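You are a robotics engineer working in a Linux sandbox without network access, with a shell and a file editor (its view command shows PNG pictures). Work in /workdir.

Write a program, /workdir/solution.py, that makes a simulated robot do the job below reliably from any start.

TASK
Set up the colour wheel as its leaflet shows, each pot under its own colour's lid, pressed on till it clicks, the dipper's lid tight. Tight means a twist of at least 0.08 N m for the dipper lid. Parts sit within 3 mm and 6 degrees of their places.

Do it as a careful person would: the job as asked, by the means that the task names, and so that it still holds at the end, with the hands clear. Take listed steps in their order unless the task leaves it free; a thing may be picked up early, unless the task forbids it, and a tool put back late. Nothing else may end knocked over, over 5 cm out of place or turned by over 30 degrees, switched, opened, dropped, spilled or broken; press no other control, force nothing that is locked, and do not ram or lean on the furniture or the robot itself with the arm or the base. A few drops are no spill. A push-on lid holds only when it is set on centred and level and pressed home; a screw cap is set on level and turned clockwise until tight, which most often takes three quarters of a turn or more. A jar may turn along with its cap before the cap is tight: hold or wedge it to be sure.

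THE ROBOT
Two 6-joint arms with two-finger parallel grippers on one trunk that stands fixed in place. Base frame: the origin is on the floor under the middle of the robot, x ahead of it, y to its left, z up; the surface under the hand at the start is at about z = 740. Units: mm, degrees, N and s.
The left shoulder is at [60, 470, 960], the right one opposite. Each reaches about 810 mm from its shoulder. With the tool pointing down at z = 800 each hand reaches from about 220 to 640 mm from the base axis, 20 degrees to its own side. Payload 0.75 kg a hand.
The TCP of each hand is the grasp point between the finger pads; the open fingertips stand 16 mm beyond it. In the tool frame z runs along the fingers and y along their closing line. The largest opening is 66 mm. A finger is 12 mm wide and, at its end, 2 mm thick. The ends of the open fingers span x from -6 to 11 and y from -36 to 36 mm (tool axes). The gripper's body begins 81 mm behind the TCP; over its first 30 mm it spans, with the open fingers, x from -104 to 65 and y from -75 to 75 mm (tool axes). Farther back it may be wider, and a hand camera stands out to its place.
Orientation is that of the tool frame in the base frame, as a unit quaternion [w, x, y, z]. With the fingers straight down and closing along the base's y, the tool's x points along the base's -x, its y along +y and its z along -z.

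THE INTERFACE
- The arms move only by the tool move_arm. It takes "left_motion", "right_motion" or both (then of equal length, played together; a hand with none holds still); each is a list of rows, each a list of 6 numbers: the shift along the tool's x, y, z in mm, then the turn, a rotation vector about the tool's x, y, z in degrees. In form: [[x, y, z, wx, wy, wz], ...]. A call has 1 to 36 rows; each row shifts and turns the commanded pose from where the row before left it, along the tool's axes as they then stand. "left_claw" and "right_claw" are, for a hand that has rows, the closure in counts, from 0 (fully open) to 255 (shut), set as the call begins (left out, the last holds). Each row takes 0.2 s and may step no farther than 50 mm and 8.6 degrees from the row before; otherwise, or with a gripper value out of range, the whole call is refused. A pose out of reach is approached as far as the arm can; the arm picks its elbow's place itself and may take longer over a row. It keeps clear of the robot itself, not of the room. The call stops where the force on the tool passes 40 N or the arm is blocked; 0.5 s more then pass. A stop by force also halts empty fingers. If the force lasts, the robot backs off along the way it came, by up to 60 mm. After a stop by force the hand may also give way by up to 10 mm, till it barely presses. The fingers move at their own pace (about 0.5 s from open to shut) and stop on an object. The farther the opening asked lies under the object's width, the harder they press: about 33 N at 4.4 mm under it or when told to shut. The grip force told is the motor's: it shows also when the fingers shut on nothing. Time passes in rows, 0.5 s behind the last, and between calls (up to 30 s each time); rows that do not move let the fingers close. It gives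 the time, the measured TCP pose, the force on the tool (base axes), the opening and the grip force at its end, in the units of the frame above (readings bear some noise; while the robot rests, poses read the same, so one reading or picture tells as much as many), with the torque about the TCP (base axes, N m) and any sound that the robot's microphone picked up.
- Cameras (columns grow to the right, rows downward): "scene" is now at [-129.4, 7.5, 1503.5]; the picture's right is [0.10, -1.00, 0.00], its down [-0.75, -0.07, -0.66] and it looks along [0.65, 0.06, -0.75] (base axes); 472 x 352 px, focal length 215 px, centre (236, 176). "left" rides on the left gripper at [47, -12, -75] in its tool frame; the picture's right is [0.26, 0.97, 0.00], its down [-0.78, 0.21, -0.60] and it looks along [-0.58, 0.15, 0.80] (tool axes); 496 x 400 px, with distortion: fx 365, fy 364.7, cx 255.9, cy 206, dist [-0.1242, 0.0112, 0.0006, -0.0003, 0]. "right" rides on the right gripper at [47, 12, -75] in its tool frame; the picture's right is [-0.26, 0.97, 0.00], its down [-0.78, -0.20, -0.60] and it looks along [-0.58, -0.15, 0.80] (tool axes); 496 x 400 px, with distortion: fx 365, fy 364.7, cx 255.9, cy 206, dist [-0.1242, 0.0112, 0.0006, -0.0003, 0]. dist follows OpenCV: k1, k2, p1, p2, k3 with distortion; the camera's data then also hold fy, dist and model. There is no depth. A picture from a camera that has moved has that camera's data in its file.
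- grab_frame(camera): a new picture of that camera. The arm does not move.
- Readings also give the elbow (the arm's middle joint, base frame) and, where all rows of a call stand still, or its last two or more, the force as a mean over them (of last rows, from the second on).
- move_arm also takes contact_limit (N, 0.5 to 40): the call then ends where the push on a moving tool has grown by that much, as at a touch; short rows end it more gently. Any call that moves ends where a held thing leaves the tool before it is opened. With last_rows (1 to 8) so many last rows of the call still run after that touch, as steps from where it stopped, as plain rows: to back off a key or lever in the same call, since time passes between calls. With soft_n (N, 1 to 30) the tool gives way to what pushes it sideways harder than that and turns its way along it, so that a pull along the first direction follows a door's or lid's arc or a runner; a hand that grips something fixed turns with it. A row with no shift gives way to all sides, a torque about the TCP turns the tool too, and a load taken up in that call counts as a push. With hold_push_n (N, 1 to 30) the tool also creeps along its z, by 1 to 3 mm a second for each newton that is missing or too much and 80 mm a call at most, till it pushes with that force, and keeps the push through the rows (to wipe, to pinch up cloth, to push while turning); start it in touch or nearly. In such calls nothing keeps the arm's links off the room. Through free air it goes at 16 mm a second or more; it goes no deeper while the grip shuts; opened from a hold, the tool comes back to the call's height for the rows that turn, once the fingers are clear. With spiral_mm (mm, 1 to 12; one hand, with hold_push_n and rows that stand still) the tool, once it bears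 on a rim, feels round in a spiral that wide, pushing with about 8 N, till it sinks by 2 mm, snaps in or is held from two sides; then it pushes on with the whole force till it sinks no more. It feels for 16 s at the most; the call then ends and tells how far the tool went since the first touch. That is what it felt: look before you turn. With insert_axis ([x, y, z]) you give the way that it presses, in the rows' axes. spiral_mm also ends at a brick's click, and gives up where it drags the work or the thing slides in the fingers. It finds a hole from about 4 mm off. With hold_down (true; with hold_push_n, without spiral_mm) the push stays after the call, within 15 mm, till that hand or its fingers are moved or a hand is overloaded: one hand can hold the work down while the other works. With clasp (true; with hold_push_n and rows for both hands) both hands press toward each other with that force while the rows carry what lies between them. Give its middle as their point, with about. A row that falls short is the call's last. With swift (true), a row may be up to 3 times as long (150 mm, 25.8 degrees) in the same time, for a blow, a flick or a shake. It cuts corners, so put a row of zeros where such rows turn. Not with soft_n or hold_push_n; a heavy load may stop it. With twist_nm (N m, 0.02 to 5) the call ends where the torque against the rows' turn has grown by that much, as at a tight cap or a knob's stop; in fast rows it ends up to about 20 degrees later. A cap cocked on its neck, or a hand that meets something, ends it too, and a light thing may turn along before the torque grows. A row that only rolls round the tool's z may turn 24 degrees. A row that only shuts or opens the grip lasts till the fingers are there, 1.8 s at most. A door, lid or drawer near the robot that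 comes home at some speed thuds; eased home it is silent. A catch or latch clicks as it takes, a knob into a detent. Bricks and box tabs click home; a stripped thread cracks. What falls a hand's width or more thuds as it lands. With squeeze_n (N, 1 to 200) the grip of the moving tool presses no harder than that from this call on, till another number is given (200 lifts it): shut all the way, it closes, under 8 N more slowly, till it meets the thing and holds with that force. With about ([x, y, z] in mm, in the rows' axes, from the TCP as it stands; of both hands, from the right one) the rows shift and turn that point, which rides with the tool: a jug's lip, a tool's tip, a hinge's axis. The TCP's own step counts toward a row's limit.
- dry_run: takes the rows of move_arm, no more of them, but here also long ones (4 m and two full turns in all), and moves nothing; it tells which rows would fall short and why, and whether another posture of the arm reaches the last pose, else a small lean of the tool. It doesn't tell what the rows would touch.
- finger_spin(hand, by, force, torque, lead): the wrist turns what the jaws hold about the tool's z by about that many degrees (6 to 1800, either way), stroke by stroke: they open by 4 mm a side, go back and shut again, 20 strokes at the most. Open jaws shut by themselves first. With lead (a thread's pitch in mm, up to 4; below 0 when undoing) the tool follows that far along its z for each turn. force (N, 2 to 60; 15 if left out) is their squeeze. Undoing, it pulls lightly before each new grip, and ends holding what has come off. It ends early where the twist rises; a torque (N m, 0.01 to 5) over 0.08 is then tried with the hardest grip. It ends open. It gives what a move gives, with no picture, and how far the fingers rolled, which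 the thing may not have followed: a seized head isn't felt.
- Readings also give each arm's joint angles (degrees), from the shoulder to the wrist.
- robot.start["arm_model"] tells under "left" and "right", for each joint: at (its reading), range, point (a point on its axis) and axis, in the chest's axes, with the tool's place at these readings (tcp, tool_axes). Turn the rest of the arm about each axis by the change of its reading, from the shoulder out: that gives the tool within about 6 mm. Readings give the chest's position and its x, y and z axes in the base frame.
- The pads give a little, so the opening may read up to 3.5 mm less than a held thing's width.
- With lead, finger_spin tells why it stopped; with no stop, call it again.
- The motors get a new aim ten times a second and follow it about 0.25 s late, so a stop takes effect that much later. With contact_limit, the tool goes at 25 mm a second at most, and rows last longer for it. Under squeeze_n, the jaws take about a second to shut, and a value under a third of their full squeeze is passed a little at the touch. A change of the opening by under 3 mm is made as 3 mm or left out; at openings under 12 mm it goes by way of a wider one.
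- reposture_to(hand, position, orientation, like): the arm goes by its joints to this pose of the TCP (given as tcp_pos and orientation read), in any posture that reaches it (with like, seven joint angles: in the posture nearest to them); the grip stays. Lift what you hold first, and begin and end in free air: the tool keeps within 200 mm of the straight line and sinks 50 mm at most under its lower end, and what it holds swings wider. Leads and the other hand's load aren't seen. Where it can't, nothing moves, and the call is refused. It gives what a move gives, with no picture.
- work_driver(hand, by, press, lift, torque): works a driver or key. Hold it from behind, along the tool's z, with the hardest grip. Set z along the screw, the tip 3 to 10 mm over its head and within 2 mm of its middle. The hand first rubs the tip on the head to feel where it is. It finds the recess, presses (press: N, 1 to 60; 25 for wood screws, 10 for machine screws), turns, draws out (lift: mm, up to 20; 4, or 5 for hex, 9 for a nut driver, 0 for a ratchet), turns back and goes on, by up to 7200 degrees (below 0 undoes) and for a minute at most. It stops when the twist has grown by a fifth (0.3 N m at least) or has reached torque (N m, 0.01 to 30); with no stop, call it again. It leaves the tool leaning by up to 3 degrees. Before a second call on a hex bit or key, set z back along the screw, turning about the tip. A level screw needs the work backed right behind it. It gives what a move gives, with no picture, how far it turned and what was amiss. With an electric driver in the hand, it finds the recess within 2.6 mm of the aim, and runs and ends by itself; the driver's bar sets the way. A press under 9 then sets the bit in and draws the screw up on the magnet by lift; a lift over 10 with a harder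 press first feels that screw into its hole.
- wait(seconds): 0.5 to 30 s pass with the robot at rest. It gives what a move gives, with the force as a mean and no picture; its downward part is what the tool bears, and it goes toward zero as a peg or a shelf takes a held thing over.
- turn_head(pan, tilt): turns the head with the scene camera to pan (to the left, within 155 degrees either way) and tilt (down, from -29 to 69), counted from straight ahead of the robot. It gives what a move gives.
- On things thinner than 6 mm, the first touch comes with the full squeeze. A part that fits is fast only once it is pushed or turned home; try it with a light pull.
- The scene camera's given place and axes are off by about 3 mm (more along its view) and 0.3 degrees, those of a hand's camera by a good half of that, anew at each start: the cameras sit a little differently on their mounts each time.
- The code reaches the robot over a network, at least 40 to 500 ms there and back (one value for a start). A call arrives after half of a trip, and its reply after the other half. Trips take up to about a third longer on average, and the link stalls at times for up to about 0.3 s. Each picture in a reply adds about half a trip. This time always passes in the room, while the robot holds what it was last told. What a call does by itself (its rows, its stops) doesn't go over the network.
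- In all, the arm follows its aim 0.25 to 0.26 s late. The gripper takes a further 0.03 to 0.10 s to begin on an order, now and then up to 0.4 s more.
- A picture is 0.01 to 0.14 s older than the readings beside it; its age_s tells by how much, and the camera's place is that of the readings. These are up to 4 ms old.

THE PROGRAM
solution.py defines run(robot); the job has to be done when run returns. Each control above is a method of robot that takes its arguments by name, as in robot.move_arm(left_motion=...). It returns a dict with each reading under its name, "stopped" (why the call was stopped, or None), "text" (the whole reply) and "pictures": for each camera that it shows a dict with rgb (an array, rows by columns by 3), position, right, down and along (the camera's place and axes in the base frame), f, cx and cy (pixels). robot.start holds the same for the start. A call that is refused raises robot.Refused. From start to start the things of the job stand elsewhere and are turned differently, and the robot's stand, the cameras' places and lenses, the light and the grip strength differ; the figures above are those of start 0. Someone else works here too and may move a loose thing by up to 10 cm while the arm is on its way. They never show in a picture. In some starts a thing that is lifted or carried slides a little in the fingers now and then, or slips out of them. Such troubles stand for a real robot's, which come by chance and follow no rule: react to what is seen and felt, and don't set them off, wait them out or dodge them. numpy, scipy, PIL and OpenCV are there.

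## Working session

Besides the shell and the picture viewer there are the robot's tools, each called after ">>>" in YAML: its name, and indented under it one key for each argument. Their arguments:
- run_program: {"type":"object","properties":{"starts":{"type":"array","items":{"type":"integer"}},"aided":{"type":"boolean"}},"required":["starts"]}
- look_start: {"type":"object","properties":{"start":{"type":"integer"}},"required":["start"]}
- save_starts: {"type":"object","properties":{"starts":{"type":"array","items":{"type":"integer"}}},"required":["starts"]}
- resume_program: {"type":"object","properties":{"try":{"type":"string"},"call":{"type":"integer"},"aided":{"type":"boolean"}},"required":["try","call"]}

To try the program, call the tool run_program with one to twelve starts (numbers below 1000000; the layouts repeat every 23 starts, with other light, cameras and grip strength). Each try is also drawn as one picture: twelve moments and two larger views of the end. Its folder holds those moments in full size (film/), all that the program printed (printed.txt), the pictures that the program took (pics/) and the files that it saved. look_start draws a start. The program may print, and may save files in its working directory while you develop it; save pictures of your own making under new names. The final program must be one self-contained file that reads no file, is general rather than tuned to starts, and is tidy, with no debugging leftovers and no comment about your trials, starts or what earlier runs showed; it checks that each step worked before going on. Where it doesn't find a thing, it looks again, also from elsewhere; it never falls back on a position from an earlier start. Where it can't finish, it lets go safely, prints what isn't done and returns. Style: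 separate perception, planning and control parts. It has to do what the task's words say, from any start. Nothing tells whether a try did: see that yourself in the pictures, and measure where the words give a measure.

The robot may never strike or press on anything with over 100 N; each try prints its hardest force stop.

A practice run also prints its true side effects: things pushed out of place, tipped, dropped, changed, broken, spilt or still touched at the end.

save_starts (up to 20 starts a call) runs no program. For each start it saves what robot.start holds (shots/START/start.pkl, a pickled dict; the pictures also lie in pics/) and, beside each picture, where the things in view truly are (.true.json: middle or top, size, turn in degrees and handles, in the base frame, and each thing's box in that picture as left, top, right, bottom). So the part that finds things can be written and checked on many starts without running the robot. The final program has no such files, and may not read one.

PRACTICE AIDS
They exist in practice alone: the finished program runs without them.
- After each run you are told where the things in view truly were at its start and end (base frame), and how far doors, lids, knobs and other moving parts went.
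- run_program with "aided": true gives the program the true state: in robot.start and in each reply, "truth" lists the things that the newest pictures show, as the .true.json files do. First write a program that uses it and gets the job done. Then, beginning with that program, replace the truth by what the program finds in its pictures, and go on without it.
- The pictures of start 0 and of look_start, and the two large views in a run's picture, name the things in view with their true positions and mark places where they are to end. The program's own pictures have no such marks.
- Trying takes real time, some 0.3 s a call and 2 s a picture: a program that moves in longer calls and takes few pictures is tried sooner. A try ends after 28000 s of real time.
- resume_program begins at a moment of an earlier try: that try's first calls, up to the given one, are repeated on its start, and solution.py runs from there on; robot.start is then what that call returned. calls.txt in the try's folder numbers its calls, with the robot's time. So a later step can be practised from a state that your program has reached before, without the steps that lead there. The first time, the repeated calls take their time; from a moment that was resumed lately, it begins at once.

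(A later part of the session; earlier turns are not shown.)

```bash
cd /workdir && wc -l src/*.py && cat dev/build.sh && cat src/a_head.py
```

```text
  243 src/a_head.py
  380 src/b_view.py
  323 src/c_parts.py
  382 src/d_plan.py
  195 src/e_arm.py
  202 src/f_job.py
  321 src/g_work.py
 2046 total
#!/bin/bash
# build.sh [experiment.py ...]: joins the parts into dev/lib.py, and makes solution.py from it
cd /workdir; cat src/*.py > dev/lib.py
cp dev/lib.py solution.py
for f in "$@"; do cat dev/$f >> solution.py; done
python3 -m py_compile solution.py
"""Sets up the colour wheel: dipper, dipper lid, eight paint pots and their lids.

Perception finds the wheel and the parts with the cameras and calibrates both arms on the
wheel.  Planning chooses arms, grasps and resting places.  Control moves the soft arms by
their joints.  The job at the end strings these together and checks every step.

Lengths are in mm and angles in radians, unless a name or a comment says degrees.
Poses are 4x4 matrices in the base frame.
"""
import copy
from collections import namedtuple
from contextlib import suppress
from functools import lru_cache

import cv2
import numpy as np
from scipy.ndimage import gaussian_filter1d
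from scipy.optimize import least_squares, linear_sum_assignment
from scipy.spatial.transform import Rotation

# ======================================================================================
# The set, its leaflet and the robot's hand
# ======================================================================================

# The leaflet's view from above: colours clockwise from the well with the yellow dot.
COLOURS = ("yellow", "orange", "red", "pink", "purple", "blue", "teal", "green")
DOTTED = ("yellow", "red", "blue")
POT_ORDER = ("pink", "red", "orange", "yellow", "green", "teal", "blue", "purple")
LID_ORDER = ("green", "teal", "blue", "purple", "pink", "red", "orange", "yellow")

TABLE_Z = 740.0
MAT_Z = 752.0
MAT_HALF = np.array([160.0, 400.0])
WHEEL_Z = 769.0
WHEEL_RADIUS = 102.2
WELL_RING = 68.0
WELL_RADIUS = 16.5
WELL_DEPTH = 12.0
SOCKET_APOTHEM = 24.7
DOT_RING = 93.5
DOT_RADIUS = 6.0

# A kind of part: its greatest radius, its height, the radius of its top face, its width in the
# grip, the jaws' opening round it, and where it is pinched (below its top, behind the fingertips).
Kind = namedtuple("Kind", "name radius height face width opening depth inset")
POT = Kind("pot", 15.0, 34.0, 11.7, 28.5, 40.0, 10.5, 4.0)
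LID = Kind("lid", 16.5, 10.0, 12.6, 31.5, 43.0, 6.5, 0.0)
DIPPER = Kind("dipper", 26.5, 49.5, 19.8, 43.3, 57.0, 16.0, 4.0)
CAP = Kind("dipper lid", 24.0, 12.0, 24.0, 47.9, 61.0, 6.5, 0.0)
NECK_RADIUS, NECK_HEIGHT = 13.3, 5.6
PAINT_RADIUS, PAINT_DEPTH = 13.6, 32.0
RIM_RADII, SHOULDER_DEPTH = (19.1, 20.45), 7.6
HEX_APOTHEM, HEX_HEIGHTS = 23.0, (2.5, 14.5)


class Part(namedtuple("Part", "kind colour")):
    """A part of the set.  Its pose is that of the middle of its top, with z along its axis."""

    def __str__(self):
        return f"{self.colour} {self.kind.name}".strip()


THE_DIPPER, THE_CAP = Part(DIPPER, ""), Part(CAP, "")
STEPS = (THE_DIPPER, THE_CAP, *(Part(POT, c) for c in POT_ORDER), *(Part(LID, c) for c in LID_ORDER))

# How far a lid's top stands above what it closes: laid on, and home.
LID_LAID, LID_HOME = 5.4, 3.7
CAP_LAID, CAP_HOME = 8.7, 4.5

HANDS = ("left", "right")
STAND_FRONT, STAND_TOP = 182.0, 832.0
FULL_OPENING = 66.0
# Outline of a finger as (x, distance out from its pad, z) in the tool frame.
FINGER_TIP = np.array([[-1.7, 0.07, 16.55], [8.2, 0.07, 16.55]])
FINGER_BACK = np.array([[-2.22, 0.07, 15.0], [-20.23, 5.1, -35.0]])
FINGER_FRONT = np.array([[8.22, 3.03, 15.0], [13.3, 13.72, -10.0]])
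TIP = np.array([3.2, 0.0, 16.5])


# ======================================================================================
# Geometry
# ======================================================================================

UP = np.array([0.0, 0.0, 1.0])
rad = np.radians


def unit(v):
    return v / (np.linalg.norm(v, axis=-1, keepdims=True) + 1e-12)


def wrap(angle, period=2 * np.pi):
    return (angle + period / 2) % period - period / 2


def turn(vector):
    """Rotation matrix of a rotation vector."""
    return cv2.Rodrigues(np.asarray(vector, float).reshape(3))[0]


def turn_of(matrix):
    """Rotation vector of a rotation matrix."""
    return Rotation.from_matrix(matrix).as_rotvec()


def turn_y(angle):
    c, s = np.cos(angle), np.sin(angle)
    return np.array([[c, 0.0, s], [0.0, 1.0, 0.0], [-s, 0.0, c]])


def turn_z(angle):
    c, s = np.cos(angle), np.sin(angle)
    return np.array([[c, -s, 0.0], [s, c, 0.0], [0.0, 0.0, 1.0]])


def turn_onto(a, b):
    """The least rotation that takes direction a to direction b."""
    return turn(unit(np.cross(a, b)) * angle_between(a, b))


def angle_between(a, b):
    return np.arctan2(np.linalg.norm(np.cross(a, b)), np.dot(a, b))


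def nearest_rotation(matrix):
    u, _, vt = np.linalg.svd(matrix)
    return u @ vt


def heading(v):
    return np.arctan2(v[1], v[0])


def direction(angle):
    """Level unit vector(s) with that heading."""
    return np.stack([np.cos(angle), np.sin(angle), np.zeros_like(angle, float)], -1)


def frame(rotation, position):
    pose = np.eye(4)
    pose[:3, :3] = rotation
    pose[:3, 3] = position
    return pose


def inverse(pose):
    return frame(pose[:3, :3].T, -pose[:3, :3].T @ pose[:3, 3])


def apply(pose, points):
    return np.asarray(points, float) @ pose[:3, :3].T + pose[:3, 3]


def shifted(pose, shift):
    return frame(pose[:3, :3], pose[:3, 3] + shift)


def nudged(pose, step):
    """The pose shifted by step[:3] and turned about its origin by step[3:] (base axes)."""
    return frame(turn(step[3:]) @ pose[:3, :3], pose[:3, 3] + step[:3])


def step_between(a, b):
    """The step that nudges pose a to pose b."""
    return np.r_[b[:3, 3] - a[:3, 3], turn_of(b[:3, :3] @ a[:3, :3].T)]


def attitude(yaw, pitch):
    """Tool rotation with the fingers leaning from straight down towards the heading yaw."""
    return turn_z(yaw) @ turn_y(np.pi - pitch)


def backed(tool, distance):
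    """The tool's pose drawn back along its fingers and a little upwards."""
    return shifted(tool, distance * unit(0.4 * UP - tool[:3, 2]))


def tilt_of(pose):
    return angle_between(pose[:3, 2], UP)


def levelled(pose, z):
    """The pose set upright, at that height."""
    return frame(turn_onto(pose[:3, 2], UP) @ pose[:3, :3], np.r_[pose[:2, 3], z])


def stance(top, axis):
    """Pose of a round part with that axis, its x axis in the upright plane through the axis."""
    return frame(turn_z(heading(axis)) @ turn_y(angle_between(axis, UP)), top)


def ring(radius, count, z=0.0):
    """Points on a circle round the z axis, and their outward directions."""
    outward = direction((np.arange(count) + 0.5) * 2 * np.pi / count)
    return radius * outward + z * UP, outward


class Chain:
    """Kinematics of an arm.  Its angles are: heading, lean of the upper arm, bend of the
    elbow, roll of the forearm, bend of the wrist and roll of the tool."""

    def __init__(self, shoulder, lengths, zeros=np.zeros(6)):
        self.shoulder = np.asarray(shoulder, float)
        self.lengths = np.asarray(lengths, float)
        self.zeros = zeros

    def links(self, angles):
        """The joints' axes, a point on each of them, and the tool's pose."""
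        q = angles + self.zeros
        base = turn_z(q[0])
        forearm = base @ turn_y(q[1] + q[2])
        rolled = forearm @ turn_z(q[3])
        tool = rolled @ turn_y(q[4]) @ turn_z(q[5])
        elbow = self.shoulder + self.lengths[0] * (base @ turn_y(q[1]))[:, 2]
        wrist = elbow + self.lengths[1] * forearm[:, 2]
        axes = np.array([UP, base[:, 1], base[:, 1], forearm[:, 2], rolled[:, 1], tool[:, 2]])
        points = np.array([self.shoulder, self.shoulder, elbow, wrist, wrist, wrist])
        return axes, points, frame(tool, wrist + self.lengths[2] * tool[:, 2])

    def pose(self, angles):
        return self.links(angles)[2]

    def jacobian(self, angles):
        axes, points, tool = self.links(angles)
        return np.vstack([np.cross(axes, tool[:3, 3] - points).T, axes.T])

    def solve(self, pose):
        """Angles for a pose, elbow up; the elbow comes out straight where it is too far."""
        upper, fore, hand = self.lengths
        reach = pose[:3, 3] - hand * pose[:3, 2] - self.shoulder
        azimuth = heading(reach)
        cosine = (reach @ reach - upper ** 2 - fore ** 2) / (2 * upper * fore)
        bend = np.arccos(min(1.0, max(-1.0, cosine)))
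        lean = (np.arctan2(np.hypot(reach[0], reach[1]), reach[2])
                - np.arctan2(fore * np.sin(bend), upper + fore * np.cos(bend)))
        rest = (turn_z(azimuth) @ turn_y(lean + bend)).T @ pose[:3, :3]
        wrist = (np.arctan2(rest[1, 2], rest[0, 2]), np.arccos(min(1.0, rest[2, 2])),
                 np.arctan2(rest[2, 1], -rest[2, 0]))
        return np.array([azimuth, lean, bend, *wrist]) - self.zeros

    def corrected(self, errors):
        """This chain with errors in its zeros (6), its shoulder's place (3) and lengths (3)."""
        return Chain(self.shoulder + errors[6:9], self.lengths + errors[9:12], errors[:6])
```

```bash
cd /workdir && cat src/g_work.py
```

```text
# ======================================================================================
# The job: setting up the wheel
# ======================================================================================

ATTEMPTS = 8
LAID_DOUBT, SEATED_DOUBT = doubt_of(3, 3, 4, 0.01), doubt_of(3, 0.5, 1.5, 0.01)
RESTING_DROPS = (0.5, 3.0)
MOST_TURN = rad(36)
# A load that meets the far edge of its seat jams there, while the near edge leads it in; so it is aimed
# a little short, and feels its way back first.  Steps are away from the shoulder, sideways and up.
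SEATING_AIM = np.array([-0.9, 0.0, 0.0])
FEELING_STEPS = np.array([[-1.5, 0, 0], [-1, 1.5, 0], [-1, -1.5, 0], [-2.5, 0, 0], [0.8, 1.5, 0], [0.8, -1.5, 0]])
PRESS_FORCES = (10.0, 17.0, 24.0, 30.0)
SCREW_PUSH, SCREW_SQUEEZE, SCREW_TWIST = 5.0, 22.0, 0.2


class Job(Scout):
    """Carries the parts to the wheel in the leaflet's order and fastens them."""

    def __init__(self, robot):
        super().__init__(robot)
        self.done = []

    def perform(self):
        self.find_table()
        self.calibrate_both()
        self.survey()
        self.fetch_wheel()
        for part in STEPS:
            if shut_in(self.arms, self.table, part):
                self.carry(part, direct=False)
        for part in STEPS:
            self.install(part)

    def install(self, part):
        for _ in range(ATTEMPTS):
            self.fetch_wheel()
            arm = self.carry(part)
            if arm and self.inspect(arm, part) and self.fasten(arm, part):
                self.done.append(part)
                return
        raise Stuck(f"the {part} would not go into its place")

    def fetch_wheel(self):
        """Draws the wheel nearer if some of its wells are out of reach, after clearing its way."""
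        for _ in range(6):
            if seats_in_reach(self.arms, self.table.wheel, rad(36)) or not (drag := plan_drag(self.arms, self.table)):
                return
            if drag.blockers:
                self.carry(drag.blockers[0], direct=False)
            else:
                self.drag_wheel(drag.arm, drag.tool, drag.shift)
                self.find_wheel(drag.arm)

    def drag_wheel(self, arm, tool, shift):
        table, wheel = self.table, self.table.wheel
        if not (self.travel(arm, backed(tool, STANDOFF), 0.0) and self.update_wheel(arm, arm.view(), wheel)):
            return
        tool = table.wheel @ inverse(wheel) @ tool
        arm.move(shifted(tool, 25 * UP), shifted(tool, 12 * UP), speed=60.0)
        arm.settle(shifted(tool, 12 * UP), TIP, level=2.0)
        if arm.move(tool, speed=20.0, learn=False) and arm.move(shifted(tool, shift), speed=25.0, learn=False):
            table.wheel = shifted(table.wheel, shift)
        arm.move(shifted(arm.pose, -5 * unit(shift)), shifted(arm.pose, 30 * UP - 8 * unit(shift)), speed=40.0)

    def carry(self, part, direct=True):
        """Makes one move with a loose part.  Gives the arm if that has left it in its seat."""
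        table = self.table
        if not self.locate(part):
            return None
        move = plan_move(self.arms, table, part, direct)
        if move.arm is None:
            if direct:
                self.make_room(part)
            return None
        try:
            if self.pick(move.arm, part, move.grasp):
                if move.goal is None and self.seat(move.arm):
                    return move.arm
                self.set_down(move.arm, move.goal)
        except Slipped:
            table.loose[part] = levelled(move.arm.pose @ move.arm.held, MAT_Z + part.kind.height)
            move.arm.load = None
        return None

    def make_room(self, part):
        other = blocker_of(self.arms, self.table, part)
        if other is None:
            raise Stuck(f"no hand can take the {part} to its place")
        self.carry(other, direct=False)

    def pick(self, arm, part, grasp):
        """Takes hold of a loose part.  False if it is not where it was, or not in the grip."""
        table, kind = self.table, part.kind
        if not self.travel(arm, backed(table.loose[part] @ grasp, STANDOFF), kind.opening):
            return False
        pose = recognise(arm.view(), part, table.loose[part])
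        if pose is None:
            return False
        table.loose[part], tool = pose, pose @ grasp
        if not arm.move(backed(tool, 15), tool, speed=60.0):
            return False
        arm.settle(tool, TIP, level=1.2, tries=3)
        arm.grip(0.0)
        if abs(arm.opening - kind.width) > 3:
            self.let_go(arm, kind)
            return False
        arm.heard = ""
        arm.load, arm.held = part, inverse(arm.pose) @ table.loose.pop(part)
        arm.held[1, 3] = 0.0
        return True

    def let_go(self, arm, kind):
        arm.load = None
        arm.relax()
        arm.grip(kind.opening)
        arm.move(backed(arm.pose, STANDOFF), speed=70.0)

    def hover(self, arm, tool):
        """Brings the load above its place of release and sees how it sits in the fingers.  Gives the view."""
        for _ in range(3):
            if self.travel(arm, hovering(tool)):
                break
        return self.view_load(arm)

    def view_load(self, arm):
        view = arm.view()
        if (seen := recognise_held(view, arm.load, arm.pose, arm.pose @ arm.held)) is not None:
            arm.held = inverse(arm.pose) @ seen
        return view

    def lower(self, arm, tool, entry=None):
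        """Lowers the load straight down.  If it enters something `entry` mm above the end, the aim is
        set right just before and just after that.  Gives how far short of the end it stays."""
        foot = apply(arm.held, -arm.load.kind.height * UP)
        above = shifted(tool, ((entry or 4.0) + 2.5) * UP)
        arm.move(shifted(tool, (HOVER - 5) * UP), above, speed=60.0)
        arm.settle(above, foot, level=0.9 if entry else 2.0)
        if entry:
            inside = shifted(tool, (entry - 1.5) * UP)
            arm.move(inside, speed=20.0, learn=False)
            arm.settle(inside, foot, level=0.6, height=2.5, tries=3, learn=False)
        arm.move(tool, speed=20.0, learn=False)
        return arm.pose[2, 3] - tool[2, 3]

    def set_down(self, arm, goal=None):
        """Stands the load on the given spot or on another free one; failing that, lays it down as it is."""
        table, part = self.table, arm.load
        for spot in [goal] * (goal is not None) + table.free_spots(part):
            if (tool := plan_release(arm, table, spot, RESTING_DROPS)) is None:
                continue
            self.hover(arm, tool)
            if (tool := plan_release(arm, table, spot, RESTING_DROPS, MOST_TURN)) is not None:
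                self.lower(arm, tool)
                break
        else:
            if (tool := plan_riddance(arm, table)) is None or not self.travel(arm, tool):
                raise Stuck(f"there is no place to put the {part} down")
            spot = levelled(arm.pose @ arm.held, MAT_Z + part.kind.height)
        table.loose[part] = frame(spot[:3, :3], np.r_[(arm.pose @ arm.held)[:2, 3], spot[2, 3]])
        self.let_go(arm, part.kind)

    def seat(self, arm):
        """Lays the load into its seat and lets go of it.  False if it is still in the hand."""
        table, part, base = self.table, arm.load, base_of(arm.load)
        depth = part.kind.height - {LID: LID_LAID, CAP: CAP_LAID}[part.kind] if base else WELL_DEPTH
        drops = (-1.0,) if base else (1.0, 3.5, MOST_DROP)
        wheel_sure = False
        for _ in range(4):
            if (tool := plan_release(arm, table, table.seat(part), drops)) is None:
                break
            if not self.check_seat(arm, self.hover(arm, tool)) and not wheel_sure:
                self.find_wheel(arm)
                wheel_sure = True
                continue
            seat, wheel_sure = table.seat(part), False
            if (tool := plan_release(arm, table, seat, drops, MOST_TURN)) is None:
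                continue
            if self.insert(arm, tool, depth - ((tool @ arm.held)[2, 3] - seat[2, 3])):
                table.seated[part] = inverse(table.wheel) @ seat
                self.let_go(arm, part.kind)
                return True
        return False

    def insert(self, arm, tool, way_in):
        """Lowers the load into its seat.  True if it is upright and far enough in to slide home when let go."""
        kind, height = arm.load.kind, (tool @ arm.held)[2, 3]
        if kind is CAP:
            self.lower(arm, tool, way_in)
            self.wiggle(arm, tool, np.vstack([ring(2.0, 6)[0], ring(2.0, 6)[0][:1]]))
            return True
        tool = shifted(tool, arm.bearing() @ SEATING_AIM)
        caught = 0.6 * way_in if kind is LID else way_in - 1.2
        if self.lower(arm, tool, way_in) < (caught if kind is DIPPER else 0.6 * way_in):
            return True
        self.wiggle(arm, tool, FEELING_STEPS @ arm.bearing().T)
        self.view_load(arm)
        pose = arm.pose @ arm.held
        return pose[2, 3] - height < caught and tilt_of(pose) < rad(4.5)

    def check_seat(self, arm, view):
        """Brings the wheel, and the part that a lid is to close, up to date from a close view."""
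        table, base = self.table, base_of(arm.load)
        found = self.update_wheel(arm, view, table.wheel, (12, 6, 3, 2))
        view = view.without([apply(arm.pose, points) for points in arm.load_shape()])
        if base and (seen := recognise(view, base, table.wheel @ table.seated[base], SEATED_DOUBT)) is not None:
            table.seated[base] = inverse(table.wheel) @ seen
            return True
        return found

    def wiggle(self, arm, tool, steps):
        """Feels for the way in, bearing down lightly, with a load that has landed on an edge."""
        start = arm.pose[2, 3]
        lightly = shifted(tool, max(0.0, start - 5.5 - tool[2, 3]) * UP)
        for step in steps:
            arm.follow([arm.chain.solve(shifted(lightly, step))], learn=False)
            if arm.pose[2, 3] < start - 2.5:
                break
        arm.move(tool, speed=20.0, learn=False)

    def inspect(self, arm, part):
        """Whether a part that has just been let go sits well in its seat; if not, it counts as loose.
        Where the first look leaves a doubt, the wheel and the part are sought afresh."""
        table, view, post = self.table, arm.view(), arm.pose
        self.update_wheel(arm, view, table.wheel)
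        seat = table.seat(part)
        pose = recognise(view, part, seat, LAID_DOUBT)
        if pose is not None and sits(pose, seat):
            pose = fit_part(view, part.kind, frame(seat[:3, :3], np.r_[pose[:2, 3], seat[2, 3]]), 2.0, SEATED_DOUBT).pose
        else:
            self.find_wheel(arm)
            self.unseat(part, table.seat(part) if pose is None else pose)
            if not (self.locate(part) and sits(table.loose[part], table.seat(part)) and self.travel(arm, post)):
                return False
            pose = levelled(table.loose.pop(part), seat[2, 3])
        table.seated[part] = inverse(table.wheel) @ pose
        return True

    def unseat(self, part, pose):
        del self.table.seated[part]
        self.table.loose[part] = pose

    def fasten(self, arm, part):
        fast = self.press(arm, part) if part.kind is LID else self.screw() if part.kind is CAP else True
        if not fast:
            self.unseat(part, self.table.wheel @ self.table.seated[part])
        return fast

    def press(self, arm, part):
        """Presses on a lid's middle with the shut fingers' lower corner till it snaps."""
        top, rotation = (self.table.wheel @ self.table.seated[part])[:3, 3], arm.pose[:3, :3]
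        corner = TIP + np.clip(-25 * rotation[2, 0], -5, 5) * np.array([1.0, 0.0, 0.0])
        tool = frame(rotation, top - rotation @ corner)
        if "snap" not in arm.heard:
            arm.grip(0.0)
            arm.move(shifted(tool, 12 * UP), shifted(tool, 3 * UP), speed=50.0)
            arm.settle(shifted(tool, 3 * UP), corner)
            arm.move(shifted(tool, -2 * UP), speed=15.0, learn=False)
            angles = arm.angles
            for force in PRESS_FORCES:
                if not arm.send([arm.pushing(angles, corner, force - less) for less in (4, 2, 0)]) or "snap" in arm.heard:
                    break
            arm.move(shifted(arm.pose, 12 * UP), backed(tool, STANDOFF - 8), speed=60.0, learn=False)
        return "snap" in arm.heard

    def screw(self):
        """Turns the dipper's lid clockwise, stroke by stroke, till it resists and sits low and level."""
        table = self.table
        for _ in range(5):
            cap = table.wheel @ table.seated[THE_CAP]
            arm, tools = plan_strokes(self.arms, table, cap)
            if arm is None or not self.travel(arm, backed(tools[0], STANDOFF)):
                return False
            arm.move(backed(tools[0], 15), speed=60.0)
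            tight = any(self.stroke(arm, [shifted(tool, -0.7 * count * UP) for tool in tools]) for count in range(3))
            arm.move(backed(arm.pose, STANDOFF), speed=70.0)
            view = arm.view()
            self.update_wheel(arm, view, table.wheel)
            cap = recognise(view, THE_CAP, cap, doubt_of(2, 3, 3, 0.01))
            if cap is None or tilt_of(cap) > rad(5):
                return False
            table.seated[THE_CAP] = inverse(table.wheel) @ cap
            if tight and table.seated[THE_CAP][2, 3] < DIPPER.height - WELL_DEPTH + CAP_HOME + 1.8:
                return True
        return False

    def stroke(self, arm, tools):
        """Goes back round the lid with open jaws, grips it and turns it.  True if it resists."""
        nearest = int(np.argmin([np.linalg.norm(step_between(arm.pose, tool)[3:]) for tool in tools]))
        arm.move(*tools[nearest::-3], tools[0], speed=150.0)
        arm.settle(tools[0], TIP, level=1.2, height=1.0, tries=3)
        arm.grip(0.0, SCREW_SQUEEZE)
        path = [arm.chain.solve(tool) for tool in tools]
        commands = [arm.pushing(angles, TIP, SCREW_PUSH, np.sign(angles - before) * [1, 0, 0, 1, 0, 1])
                    for before, angles in zip(path, path[1:])]
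        arm.send(commands, twist_nm=SCREW_TWIST)
        tight = "torque grew" in str(arm.reply["stopped"]) and abs(arm.opening - CAP.width) < 3
        arm.relax()
        arm.grip(FULL_OPENING)
        return tight

    def finish(self):
        """Puts down whatever a hand still holds, and takes the hands out of the way."""
        for arm in self.arms:
            if arm.load:
                with suppress(Stuck, Slipped):
                    self.set_down(arm)
                arm.load = None
            self.park(arm)


def run(robot):
    job = Job(robot)
    try:
        job.perform()
    except (Stuck, robot.Refused) as trouble:
        print(f"Stopped: {trouble}.")
        print("Not done:", ", ".join(str(part) for part in STEPS if part not in job.done))
    job.finish()
```

```bash
cd /workdir && cat src/d_plan.py
```

```text
# ======================================================================================
# Planning: what stands where, and where the hand fits
# ======================================================================================

SAFE_Z = 824.0
STANDOFF = 50.0
HOVER = 43.0


@lru_cache(maxsize=None)
def hand_shape(opening):
    """Points over the hand in the tool frame, and the margin that each should keep."""
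    z = np.array([16.5, 12, 6, 0, -8, -16, -26, -36, -48, -60, -70, -81.0])
    rear, front, thick = -1.7 + 0.36 * (z - 16.5), 8.2 - 0.2 * (z - 16.5), 2.4 - 0.43 * (z - 16.5)
    corners = [(rear, 0 * z), (front, 0 * z), (rear, thick), ((rear + front) / 2, thick), (front, thick)]
    fingers = [np.c_[x, side * (opening / 2 + out), z] for x, out in corners for side in (-1, 1)]
    x, y = (a.ravel() for a in np.meshgrid(np.linspace(-104, 65, 12), np.linspace(-75, 75, 11)))
    rim = (np.abs(y) == 75) | (x == -104) | (x == 65)
    body = [np.c_[x, y, np.full(len(x), -81.0)], np.c_[x, y, np.full(len(x), -111.0)][rim]]
    camera = [[x, y, -69.0] for x in (52.0, 66.0) for y in (-22.0, -8.0, 8.0, 22.0)]
    wrist = [ring(45.0, 8, z)[0] for z in (-160.0, -220.0)]
    points = np.vstack(fingers + body + [camera] + wrist)
    return points, 0.03 * (TIP[2] - points[:, 2])


def part_shape(kind):
    """Points on the edges of a part, in its own frame."""
    return np.vstack([ring(kind.radius, 16, z)[0] for z in (0.0, -kind.height)])


def seat_of(part):
    """Pose of a part that sits in its place, in the wheel's frame; lids are just laid on."""
    if part.colour:
        height = POT.height + (LID_LAID if part.kind is LID else 0.0)
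        return frame(np.eye(3), WELL_RING * well_direction(part.colour) + (height - WELL_DEPTH) * UP)
    height = DIPPER.height + (CAP_LAID if part.kind is CAP else 0.0)
    return frame(turn_z(np.pi / 6), (height - WELL_DEPTH) * UP)


def sits(pose, seat):
    """Whether a part in that pose sits well in a seat."""
    off = pose[:3, 3] - seat[:3, 3]
    return np.hypot(*off[:2]) < 2.8 and abs(off[2]) < 2.8 and tilt_of(pose) < rad(5)


def base_of(part):
    """The part that a lid closes; None for other parts."""
    return {LID: Part(POT, part.colour), CAP: THE_DIPPER}.get(part.kind)


class Table:
    """The mat, the wheel, the loose parts and the parts that sit in the wheel."""

    def __init__(self, mat, wheel):
        self.mat, self.wheel = mat, wheel
        self.loose = {}
        self.seated = {}

    def poses(self):
        return {**self.loose, **{part: self.wheel @ seat for part, seat in self.seated.items()}}

    def seat(self, part):
        """Where a part is to be laid; a lid goes where the part that it closes really sits."""
        seat = seat_of(part)
        if base_of(part) in self.seated:
            seat[:2, 3] = self.seated[base_of(part)][:2, 3]
        return self.wheel @ seat

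    def empty_wells(self):
        return [colour for colour in COLOURS if Part(POT, colour) not in self.seated]

    def on_mat(self, points):
        """Points in the mat's frame."""
        return apply(inverse(self.mat), points)

    def off_mat(self, points):
        """How far outside the mat's edge the points lie; negative over it."""
        return (np.abs(self.on_mat(points)[..., :2]) - MAT_HALF).max(-1)

    def off_wheel(self, points):
        return np.linalg.norm(points[..., :2] - self.wheel[:2, 3], axis=-1) - WHEEL_RADIUS

    def holds(self, points):
        """Whether the points lie over the part of the table that can be worked on."""
        local = self.on_mat(points)
        return (points[..., 0] > STAND_FRONT) & (local[..., 0] < MAT_HALF[0] + 10) & (np.abs(local[..., 1]) < 560)

    def floor(self, points, margin=0.0):
        """Height of what lies under the points, or within a margin of them."""
        return np.where(self.off_wheel(points) < margin, WHEEL_Z,
                        np.where(self.off_mat(points) < margin, MAT_Z, TABLE_Z))

    def room(self, points, margins=0.0, without=()):
        """Least distance from the points to a part, the robot's stand or the leaflet, which leans
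        back behind the mat; negative if they dig into what lies under them."""
        if (points[:, 2] + 2 - 2 * margins < self.floor(points)).any():
            return -1.0
        leaflet = MAT_HALF[0] + 15 + 0.3 * (points[:, 2] - TABLE_Z) - self.on_mat(points)[:, 0]
        stand = np.maximum(points[:, 0] - STAND_FRONT, points[:, 2] - STAND_TOP) - 2 * margins
        room = (np.minimum(leaflet, stand) - margins).min()
        middle = points.mean(0)
        for part, pose in self.poses().items():
            if part not in without and np.linalg.norm(pose[:2, 3] - middle[:2]) < 220:
                local = (points - pose[:3, 3]) @ pose[:3, :3]
                aside = np.hypot(local[:, 0], local[:, 1]) - part.kind.radius
                beyond = np.maximum(local[:, 2], -part.kind.height - local[:, 2])
                room = min(room, (np.hypot(np.maximum(aside, 0), np.maximum(beyond, 0)) - margins).min())
        return room

    def free_spots(self, part):
        """Poses in which a part could stand with room round it, those between the arms first."""
        others = np.array([pose[:2, 3] for other, pose in self.poses().items() if other != part] or [[0, 0]])
        spots = []
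        for x in -MAT_HALF[0] + np.array([-100.0, -50.0, 45.0, 100.0, 160.0]):
            for y in np.arange(-360.0, 361.0, 40.0):
                spot = apply(self.mat, [x, y, 0.0])
                spot[2] = self.floor(spot) + part.kind.height
                room = min(np.linalg.norm(others - spot[:2], axis=1).min() - 20, self.off_wheel(spot))
                if room > part.kind.radius + 20:
                    spots.append(frame(np.eye(3), spot))
        return sorted(spots, key=lambda spot: abs(spot[1, 3]) + 2 * abs(spot[0, 3] - 330))


def lift_needed(arm, tool):
    """How far the tool has to rise till the hand and its load clear every part."""
    points = np.vstack([hand_shape(FULL_OPENING)[0], *arm.load_shape()])
    return max(0.0, SAFE_Z - apply(tool, points)[:, 2].min())


def crossing(arm, goal):
    """Poses that lead from above the tool to above the goal, clear of all parts.  The tool goes
    straight; its attitude follows the joints, which keeps the wrist from stretching out."""
    def raised(tool):
        return shifted(tool, lift_needed(arm, tool) * UP)

    start, goal = raised(arm.pose), raised(goal)
    first, last = arm.chain.solve(start), arm.chain.solve(goal)
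    way = goal[:3, 3] - start[:3, 3]
    count = int(max(np.linalg.norm(way) / 150, np.abs(last - first)[3:].max() / 0.5)) + 1
    return [raised(frame(arm.chain.pose(first + share * (last - first))[:3, :3], start[:3, 3] + share * way))
            for share in np.linspace(0, 1, count + 1)]


def parking(arm):
    return frame(attitude(0.0, 0.0), arm.chain.shoulder + [230.0, 0.0, -10.0])


def survey_spots(table, sweep):
    """Points to look at, row by row; each of three sweeps covers the gaps of those before it."""
    xs, ys = (((-225, -75, 75), range(340, -341, -170)), ((-225, -75, 75), range(-425, 426, 170)),
              ((-290, -150, 0), range(480, -481, -120)))[sweep]
    return [apply(table.mat, [x, y, 8.0]) for row, y in enumerate(ys) for x in xs[::-1 if row % 2 else 1]]


def viewpoint(arm, table, target, distance, yaw=0.0, pitch=0.0, roll=0.0, high=0.15):
    """A tool pose, clear of everything, from which the hand's camera sees the target `high` of
    its focal length above the picture's middle.  None if the arm has no such pose."""
    spot = apply(arm.mount, distance * unit(np.array([0.0, -high, 1.0])))
    points, margins = hand_shape(FULL_OPENING)
    for extra in rad(np.arange(0, 75, 3)):
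        rotation = attitude(heading(target - arm.chain.shoulder) + yaw, pitch + extra) @ turn_z(roll)
        tool = frame(rotation, target - rotation @ spot)
        tool = shifted(tool, lift_needed(arm, tool) * UP)
        if arm.reaches(tool, rad(22)) and table.room(apply(tool, points), margins) > 10:
            return tool
    return None


# ======================================================================================
# Planning: grasps and ways to the wheel
# ======================================================================================

SPINS = rad(np.arange(0, 360, 10))
# How far the fingers lean in a grasp and, at the end of the reach, how far short of a part's middle they pinch.
LEANS = rad([-46, -38, -25, -12, 0, 8, 16, 22, 27, 31, 35, 40, 45, 50, 55, 55, 55, 57])
SHORTFALLS = np.r_[np.zeros(len(LEANS) - 3), 4.0, 8.0, 10.0]
SEATING_LEANS = np.flatnonzero((LEANS > rad(-15)) & (LEANS < rad(42)))
SEATING_COSTS = (np.maximum(0.0, LEANS[:, None] - rad(22)) / rad(6)) ** 2
RESTING_COST = 4.0
MOST_DROP = 6.0
STROKE = rad(90)

Move = namedtuple("Move", "cost arm grasp goal")
NO_MOVE = Move(np.inf, None, None, None)
Drag = namedtuple("Drag", "cost arm tool shift blockers")


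def grasp_on(kind, spin, lean, shortfall=0.0):
    """Pose of the tool in a part's frame."""
    rotation, pinch = attitude(spin, lean), -kind.depth * UP - shortfall * direction(spin)
    return frame(rotation, pinch - rotation @ (TIP + [4 * np.sin(lean), 0.0, -kind.inset]))


def strain(arm, tool):
    """How awkward a pose is for the arm's joints; inf if it is out of reach."""
    if not arm.reaches(tool):
        return np.inf
    _, lean, bend, twist, wrist, roll = np.degrees(arm.chain.solve(tool))
    pitch = np.degrees(np.arccos(min(1.0, -tool[2, 2])))
    return ((max(0.0, lean - 76) / 2) ** 2 + (max(0.0, 45 - bend) / 16) ** 2 + (max(0.0, 30 - wrist) / 10) ** 2
            + (max(0.0, pitch - 15) / 18) ** 2 + (twist / 60) ** 2 + (roll / 120) ** 2)


def room_round(table, part, tool):
    """The room that the open hand has round a part, in this pose and on its way in."""
    points, margins = hand_shape(part.kind.opening)
    points = np.vstack([apply(backed(tool, distance), points) for distance in (0.0, 15.0)])
    return table.room(points, np.r_[margins, margins], (part, base_of(part)))


def effort(arm, table, part, tool):
    """How awkward it is to have the open hand round a part in this pose; inf if it can't be."""
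    cost = strain(arm, tool)
    if not np.isfinite(cost) or not arm.reaches(backed(tool, STANDOFF)):
        return np.inf
    room = room_round(table, part, tool)
    return cost + (max(0.0, 8 - room) / 2.5) ** 2 if room > 1.0 else np.inf


def efforts(arm, table, part, pose, leans):
    """The effort of the better grasps on a part that stands so, by lean and spin.  Near the table
    the jaws have to close level, so a part that leans or lies there leaves only two spins."""
    costs = np.full((len(LEANS), len(SPINS)), np.inf)
    level = tilt_of(pose) > rad(15 if table.off_wheel(pose[:3, 3]) > 0 else 60)
    spins = range(0, len(SPINS), len(SPINS) // 2 if level else 1)
    for i in leans:
        tools = {j: pose @ grasp_on(part.kind, SPINS[j], LEANS[i], SHORTFALLS[i]) for j in spins}
        for least, j in sorted((strain(arm, tool), j) for j, tool in tools.items()):
            if least < costs[i].min() + (3.0 if part.kind is DIPPER else 0.0):
                costs[i, j] = effort(arm, table, part, tools[j])
    return costs + SHORTFALLS[:, None] / 2


def best_move(arm, part, taking, giving, goal):
    """Pairs the efforts of taking a part and of giving it up.  A round part may be given up at
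    any spin; the dipper's foot fits only every sixth of a turn."""
    period = len(SPINS) // 6 if part.kind is DIPPER else 1
    giving = giving.reshape(len(LEANS), -1, period).min(1)
    costs = taking + np.tile(giving, len(SPINS) // period) + (np.minimum(LEANS, 0)[:, None] / 0.6) ** 2
    i, j = np.unravel_index(costs.argmin(), costs.shape)
    return Move(costs[i, j], arm, grasp_on(part.kind, SPINS[j], LEANS[i], SHORTFALLS[i]), goal)


def usable(costs):
    return np.flatnonzero(np.isfinite(costs).any(1))


def cheapest(moves):
    return min([NO_MOVE, *moves], key=lambda move: move.cost)


def plan_move(arms, table, part, direct=True):
    """The next move of a loose part: to its seat (goal None) or, where no hand can well take it
    there, to a spot from which one can.  Its cost is that of the whole way; inf if there is none."""
    seat = shifted(table.seat(part), (0.0 if base_of(part) else MOST_DROP) * UP)
    taking = {arm: efforts(arm, table, part, table.loose[part], range(len(LEANS))) for arm in arms}
    seating = {arm: efforts(arm, table, part, seat, SEATING_LEANS) + SEATING_COSTS for arm in arms}
    best = cheapest(best_move(arm, part, taking[arm], seating[arm], None) for arm in arms if direct)
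    least = RESTING_COST + min(c.min() for c in taking.values()) + min(c.min() for c in seating.values())
    for count, spot in enumerate(table.free_spots(part) if np.isfinite(least) else ()):
        if best.cost < least + 1.0 + count / 4:
            break
        resting = {arm: efforts(arm, table, part, spot, np.union1d(usable(taking[arm]), usable(seating[arm])))
                   for arm in arms}
        first = cheapest(best_move(arm, part, taking[arm], resting[arm], spot) for arm in arms)
        second = cheapest(best_move(arm, part, resting[arm], seating[arm], None) for arm in arms)
        best = cheapest([best, first._replace(cost=first.cost + second.cost + RESTING_COST)])
    if tilt_of(table.loose[part]) > rad(60) and min(c.min() for c in taking.values()) > 8.0:
        shift = plan_lying_move(arms, table, part)
        return shift if np.isfinite(shift.cost) else best
    return best


def plan_lying_move(arms, table, part):
    """A move that lays a lying part down again where a hand can slant onto its top to stand it up."""
    def slanting(pose):
        return min(efforts(arm, table, part, pose, [1]).min() for arm in arms)

    goals = [stance(spot[:3, 3] + (part.kind.radius - part.kind.height) * UP, -direction(yaw))
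             for spot in table.free_spots(part) for yaw in rad([-60, -30, 0, 30, 60])]
    goals = sorted(((slanting(goal), k, goal) for k, goal in enumerate(goals)))[:12]
    grasps = [grasp_on(part.kind, spin, rad(lean)) for spin in (0.0, np.pi) for lean in (-90, -75, -60, 75, 90, 105)]
    return cheapest(Move(later + effort(arm, table, part, table.loose[part] @ grasp)
                         + effort(arm, table, part, goal @ grasp), arm, grasp, goal)
                    for later, _, goal in goals for arm in arms for grasp in grasps)


def shut_in(arms, table, part):
    """Whether a part that can be taken now will be hard to take once those before it are seated."""
    def ease(state):
        return min(efforts(arm, state, part, table.loose[part], range(len(LEANS))).min() for arm in arms)

    later = Table(table.mat, table.wheel)
    later.seated = {other: seat_of(other) for other in STEPS[:STEPS.index(part)]}
    later.loose = {other: pose for other, pose in table.loose.items() if other not in later.seated}
    return table.off_wheel(table.loose[part][:3, 3]) < 150 and ease(later) > ease(table) + 3.0


def blocker_of(arms, table, part):
    """A loose neighbour that keeps the hands from a part and can itself be moved; None if none."""
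    def distance(other):
        return np.linalg.norm(table.loose[other][:3, 3] - table.loose[part][:3, 3])

    for other in sorted(table.loose, key=distance)[1:4]:
        cleared = copy.copy(table)
        cleared.loose = {key: pose for key, pose in table.loose.items() if key != other}
        if plan_move(arms, cleared, part).arm and plan_move(arms, table, other, direct=False).arm:
            return other
    return None


def plan_release(arm, table, goal, drops, most_turn=np.pi):
    """The tool's pose for letting go of the arm's load at one of `drops` above a goal, turned no
    farther than `most_turn` from how it is now; None if there is none."""
    part = arm.load
    spins = SPINS[::len(SPINS) // (2 if tilt_of(goal) > rad(60) else 6 if part.kind is DIPPER else len(SPINS))]
    options = [(drop / 3, shifted(goal, drop * UP) @ frame(turn_z(spin), 0.0) @ inverse(arm.held))
               for drop in drops for spin in spins]
    costs = [extra + effort(arm, table, part, tool) if np.linalg.norm(step_between(arm.pose, tool)[3:]) <= most_turn
             else np.inf for extra, tool in options]
    return options[int(np.argmin(costs))][1] if np.isfinite(min(costs)) else None


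def plan_riddance(arm, table):
    """The tool's pose in which its load, turned as it is, just touches a free spot; None if there is none."""
    lowest = apply(frame(arm.pose[:3, :3], 0.0), np.vstack([hand_shape(FULL_OPENING)[0], *arm.load_shape()]))[:, 2].min()
    tools = [frame(arm.pose[:3, :3], np.r_[spot[:2, 3], table.floor(spot[:3, 3]) + 2 - lowest])
             for spot in table.free_spots(arm.load)]
    return next(filter(arm.reaches, tools), None)


def seats_in_reach(arms, wheel, most_lean):
    """Whether every well has a hand that can bring a pot over it with fingers that lean no farther."""
    def reached(top):
        return any(arm.reaches(shifted(grasp_on(POT, heading(top - arm.chain.shoulder), lean), top))
                   for arm in arms for lean in (0.0, most_lean / 2, most_lean))

    return all(reached((wheel @ seat_of(Part(POT, colour)))[:3, 3] + MOST_DROP * UP) for colour in COLOURS)


def plan_drag(arms, table):
    """The shortest drag, by shut fingers in an empty well, that brings all wells within reach.
    It goes along the well's own direction, which leaves the wheel's turn as it is.  None if there is none."""
    points, margins = hand_shape(0.0)
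    drags = []
    for colour in table.empty_wells():
        way = table.wheel[:3, :3] @ well_direction(colour)
        length = next((length for length in range(15, 121, 5)
                       if seats_in_reach(arms, shifted(table.wheel, length * way), rad(33))), None)
        if length is None or table.off_mat(table.wheel[:3, 3] + length * way) > -WHEEL_RADIUS:
            continue
        path = table.wheel[:2, 3] + np.linspace(0, length, 9)[:, None] * way[:2]
        blockers = [part for part, pose in table.loose.items()
                    if np.linalg.norm(path - pose[:2, 3], axis=1).min() < WHEEL_RADIUS + part.kind.radius + 8]
        well = table.wheel[:3, 3] + WELL_RING * way - 7 * UP
        for arm in arms:
            for lean in rad([0, 8, 16, 24]):
                rotation = attitude(heading(well - arm.chain.shoulder), lean)
                tool = frame(rotation, well - rotation @ TIP)
                if table.room(apply(shifted(tool, 8 * UP), points), margins) > 4:
                    cost = strain(arm, tool) + length / 3 + 6 * len(blockers)
                    drags.append(Drag(cost, arm, tool, (length + WELL_RADIUS - 6) * way, blockers))
    return min((drag for drag in drags if np.isfinite(drag.cost)), key=lambda drag: drag.cost, default=None)


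def hovering(tool):
    """A pose above a place of release, from which the camera sees past the load onto its seat."""
    return shifted(tool, HOVER * UP - tool[:3, :3] @ [17.0, 0.0, 40.0] * [1, 1, 0])


def plan_strokes(arms, table, cap):
    """The arm, and the tool's poses along a clockwise stroke, for screwing a cap that stands so."""
    strokes = []
    for arm in arms:
        spins = heading(cap[:3, 3] - arm.chain.shoulder) + np.linspace(STROKE / 2, -STROKE / 2, 19)
        for lean in LEANS[LEANS > 0]:
            tools = [frame(np.eye(3), cap[:3, 3]) @ grasp_on(CAP, spin, lean) for spin in spins]
            strokes.append((max(effort(arm, table, THE_CAP, tool) for tool in tools[::6]), arm, tools))
    cost, arm, tools = min(strokes, key=lambda stroke: stroke[0])
    return (arm, tools) if np.isfinite(cost) else (None, None)
```

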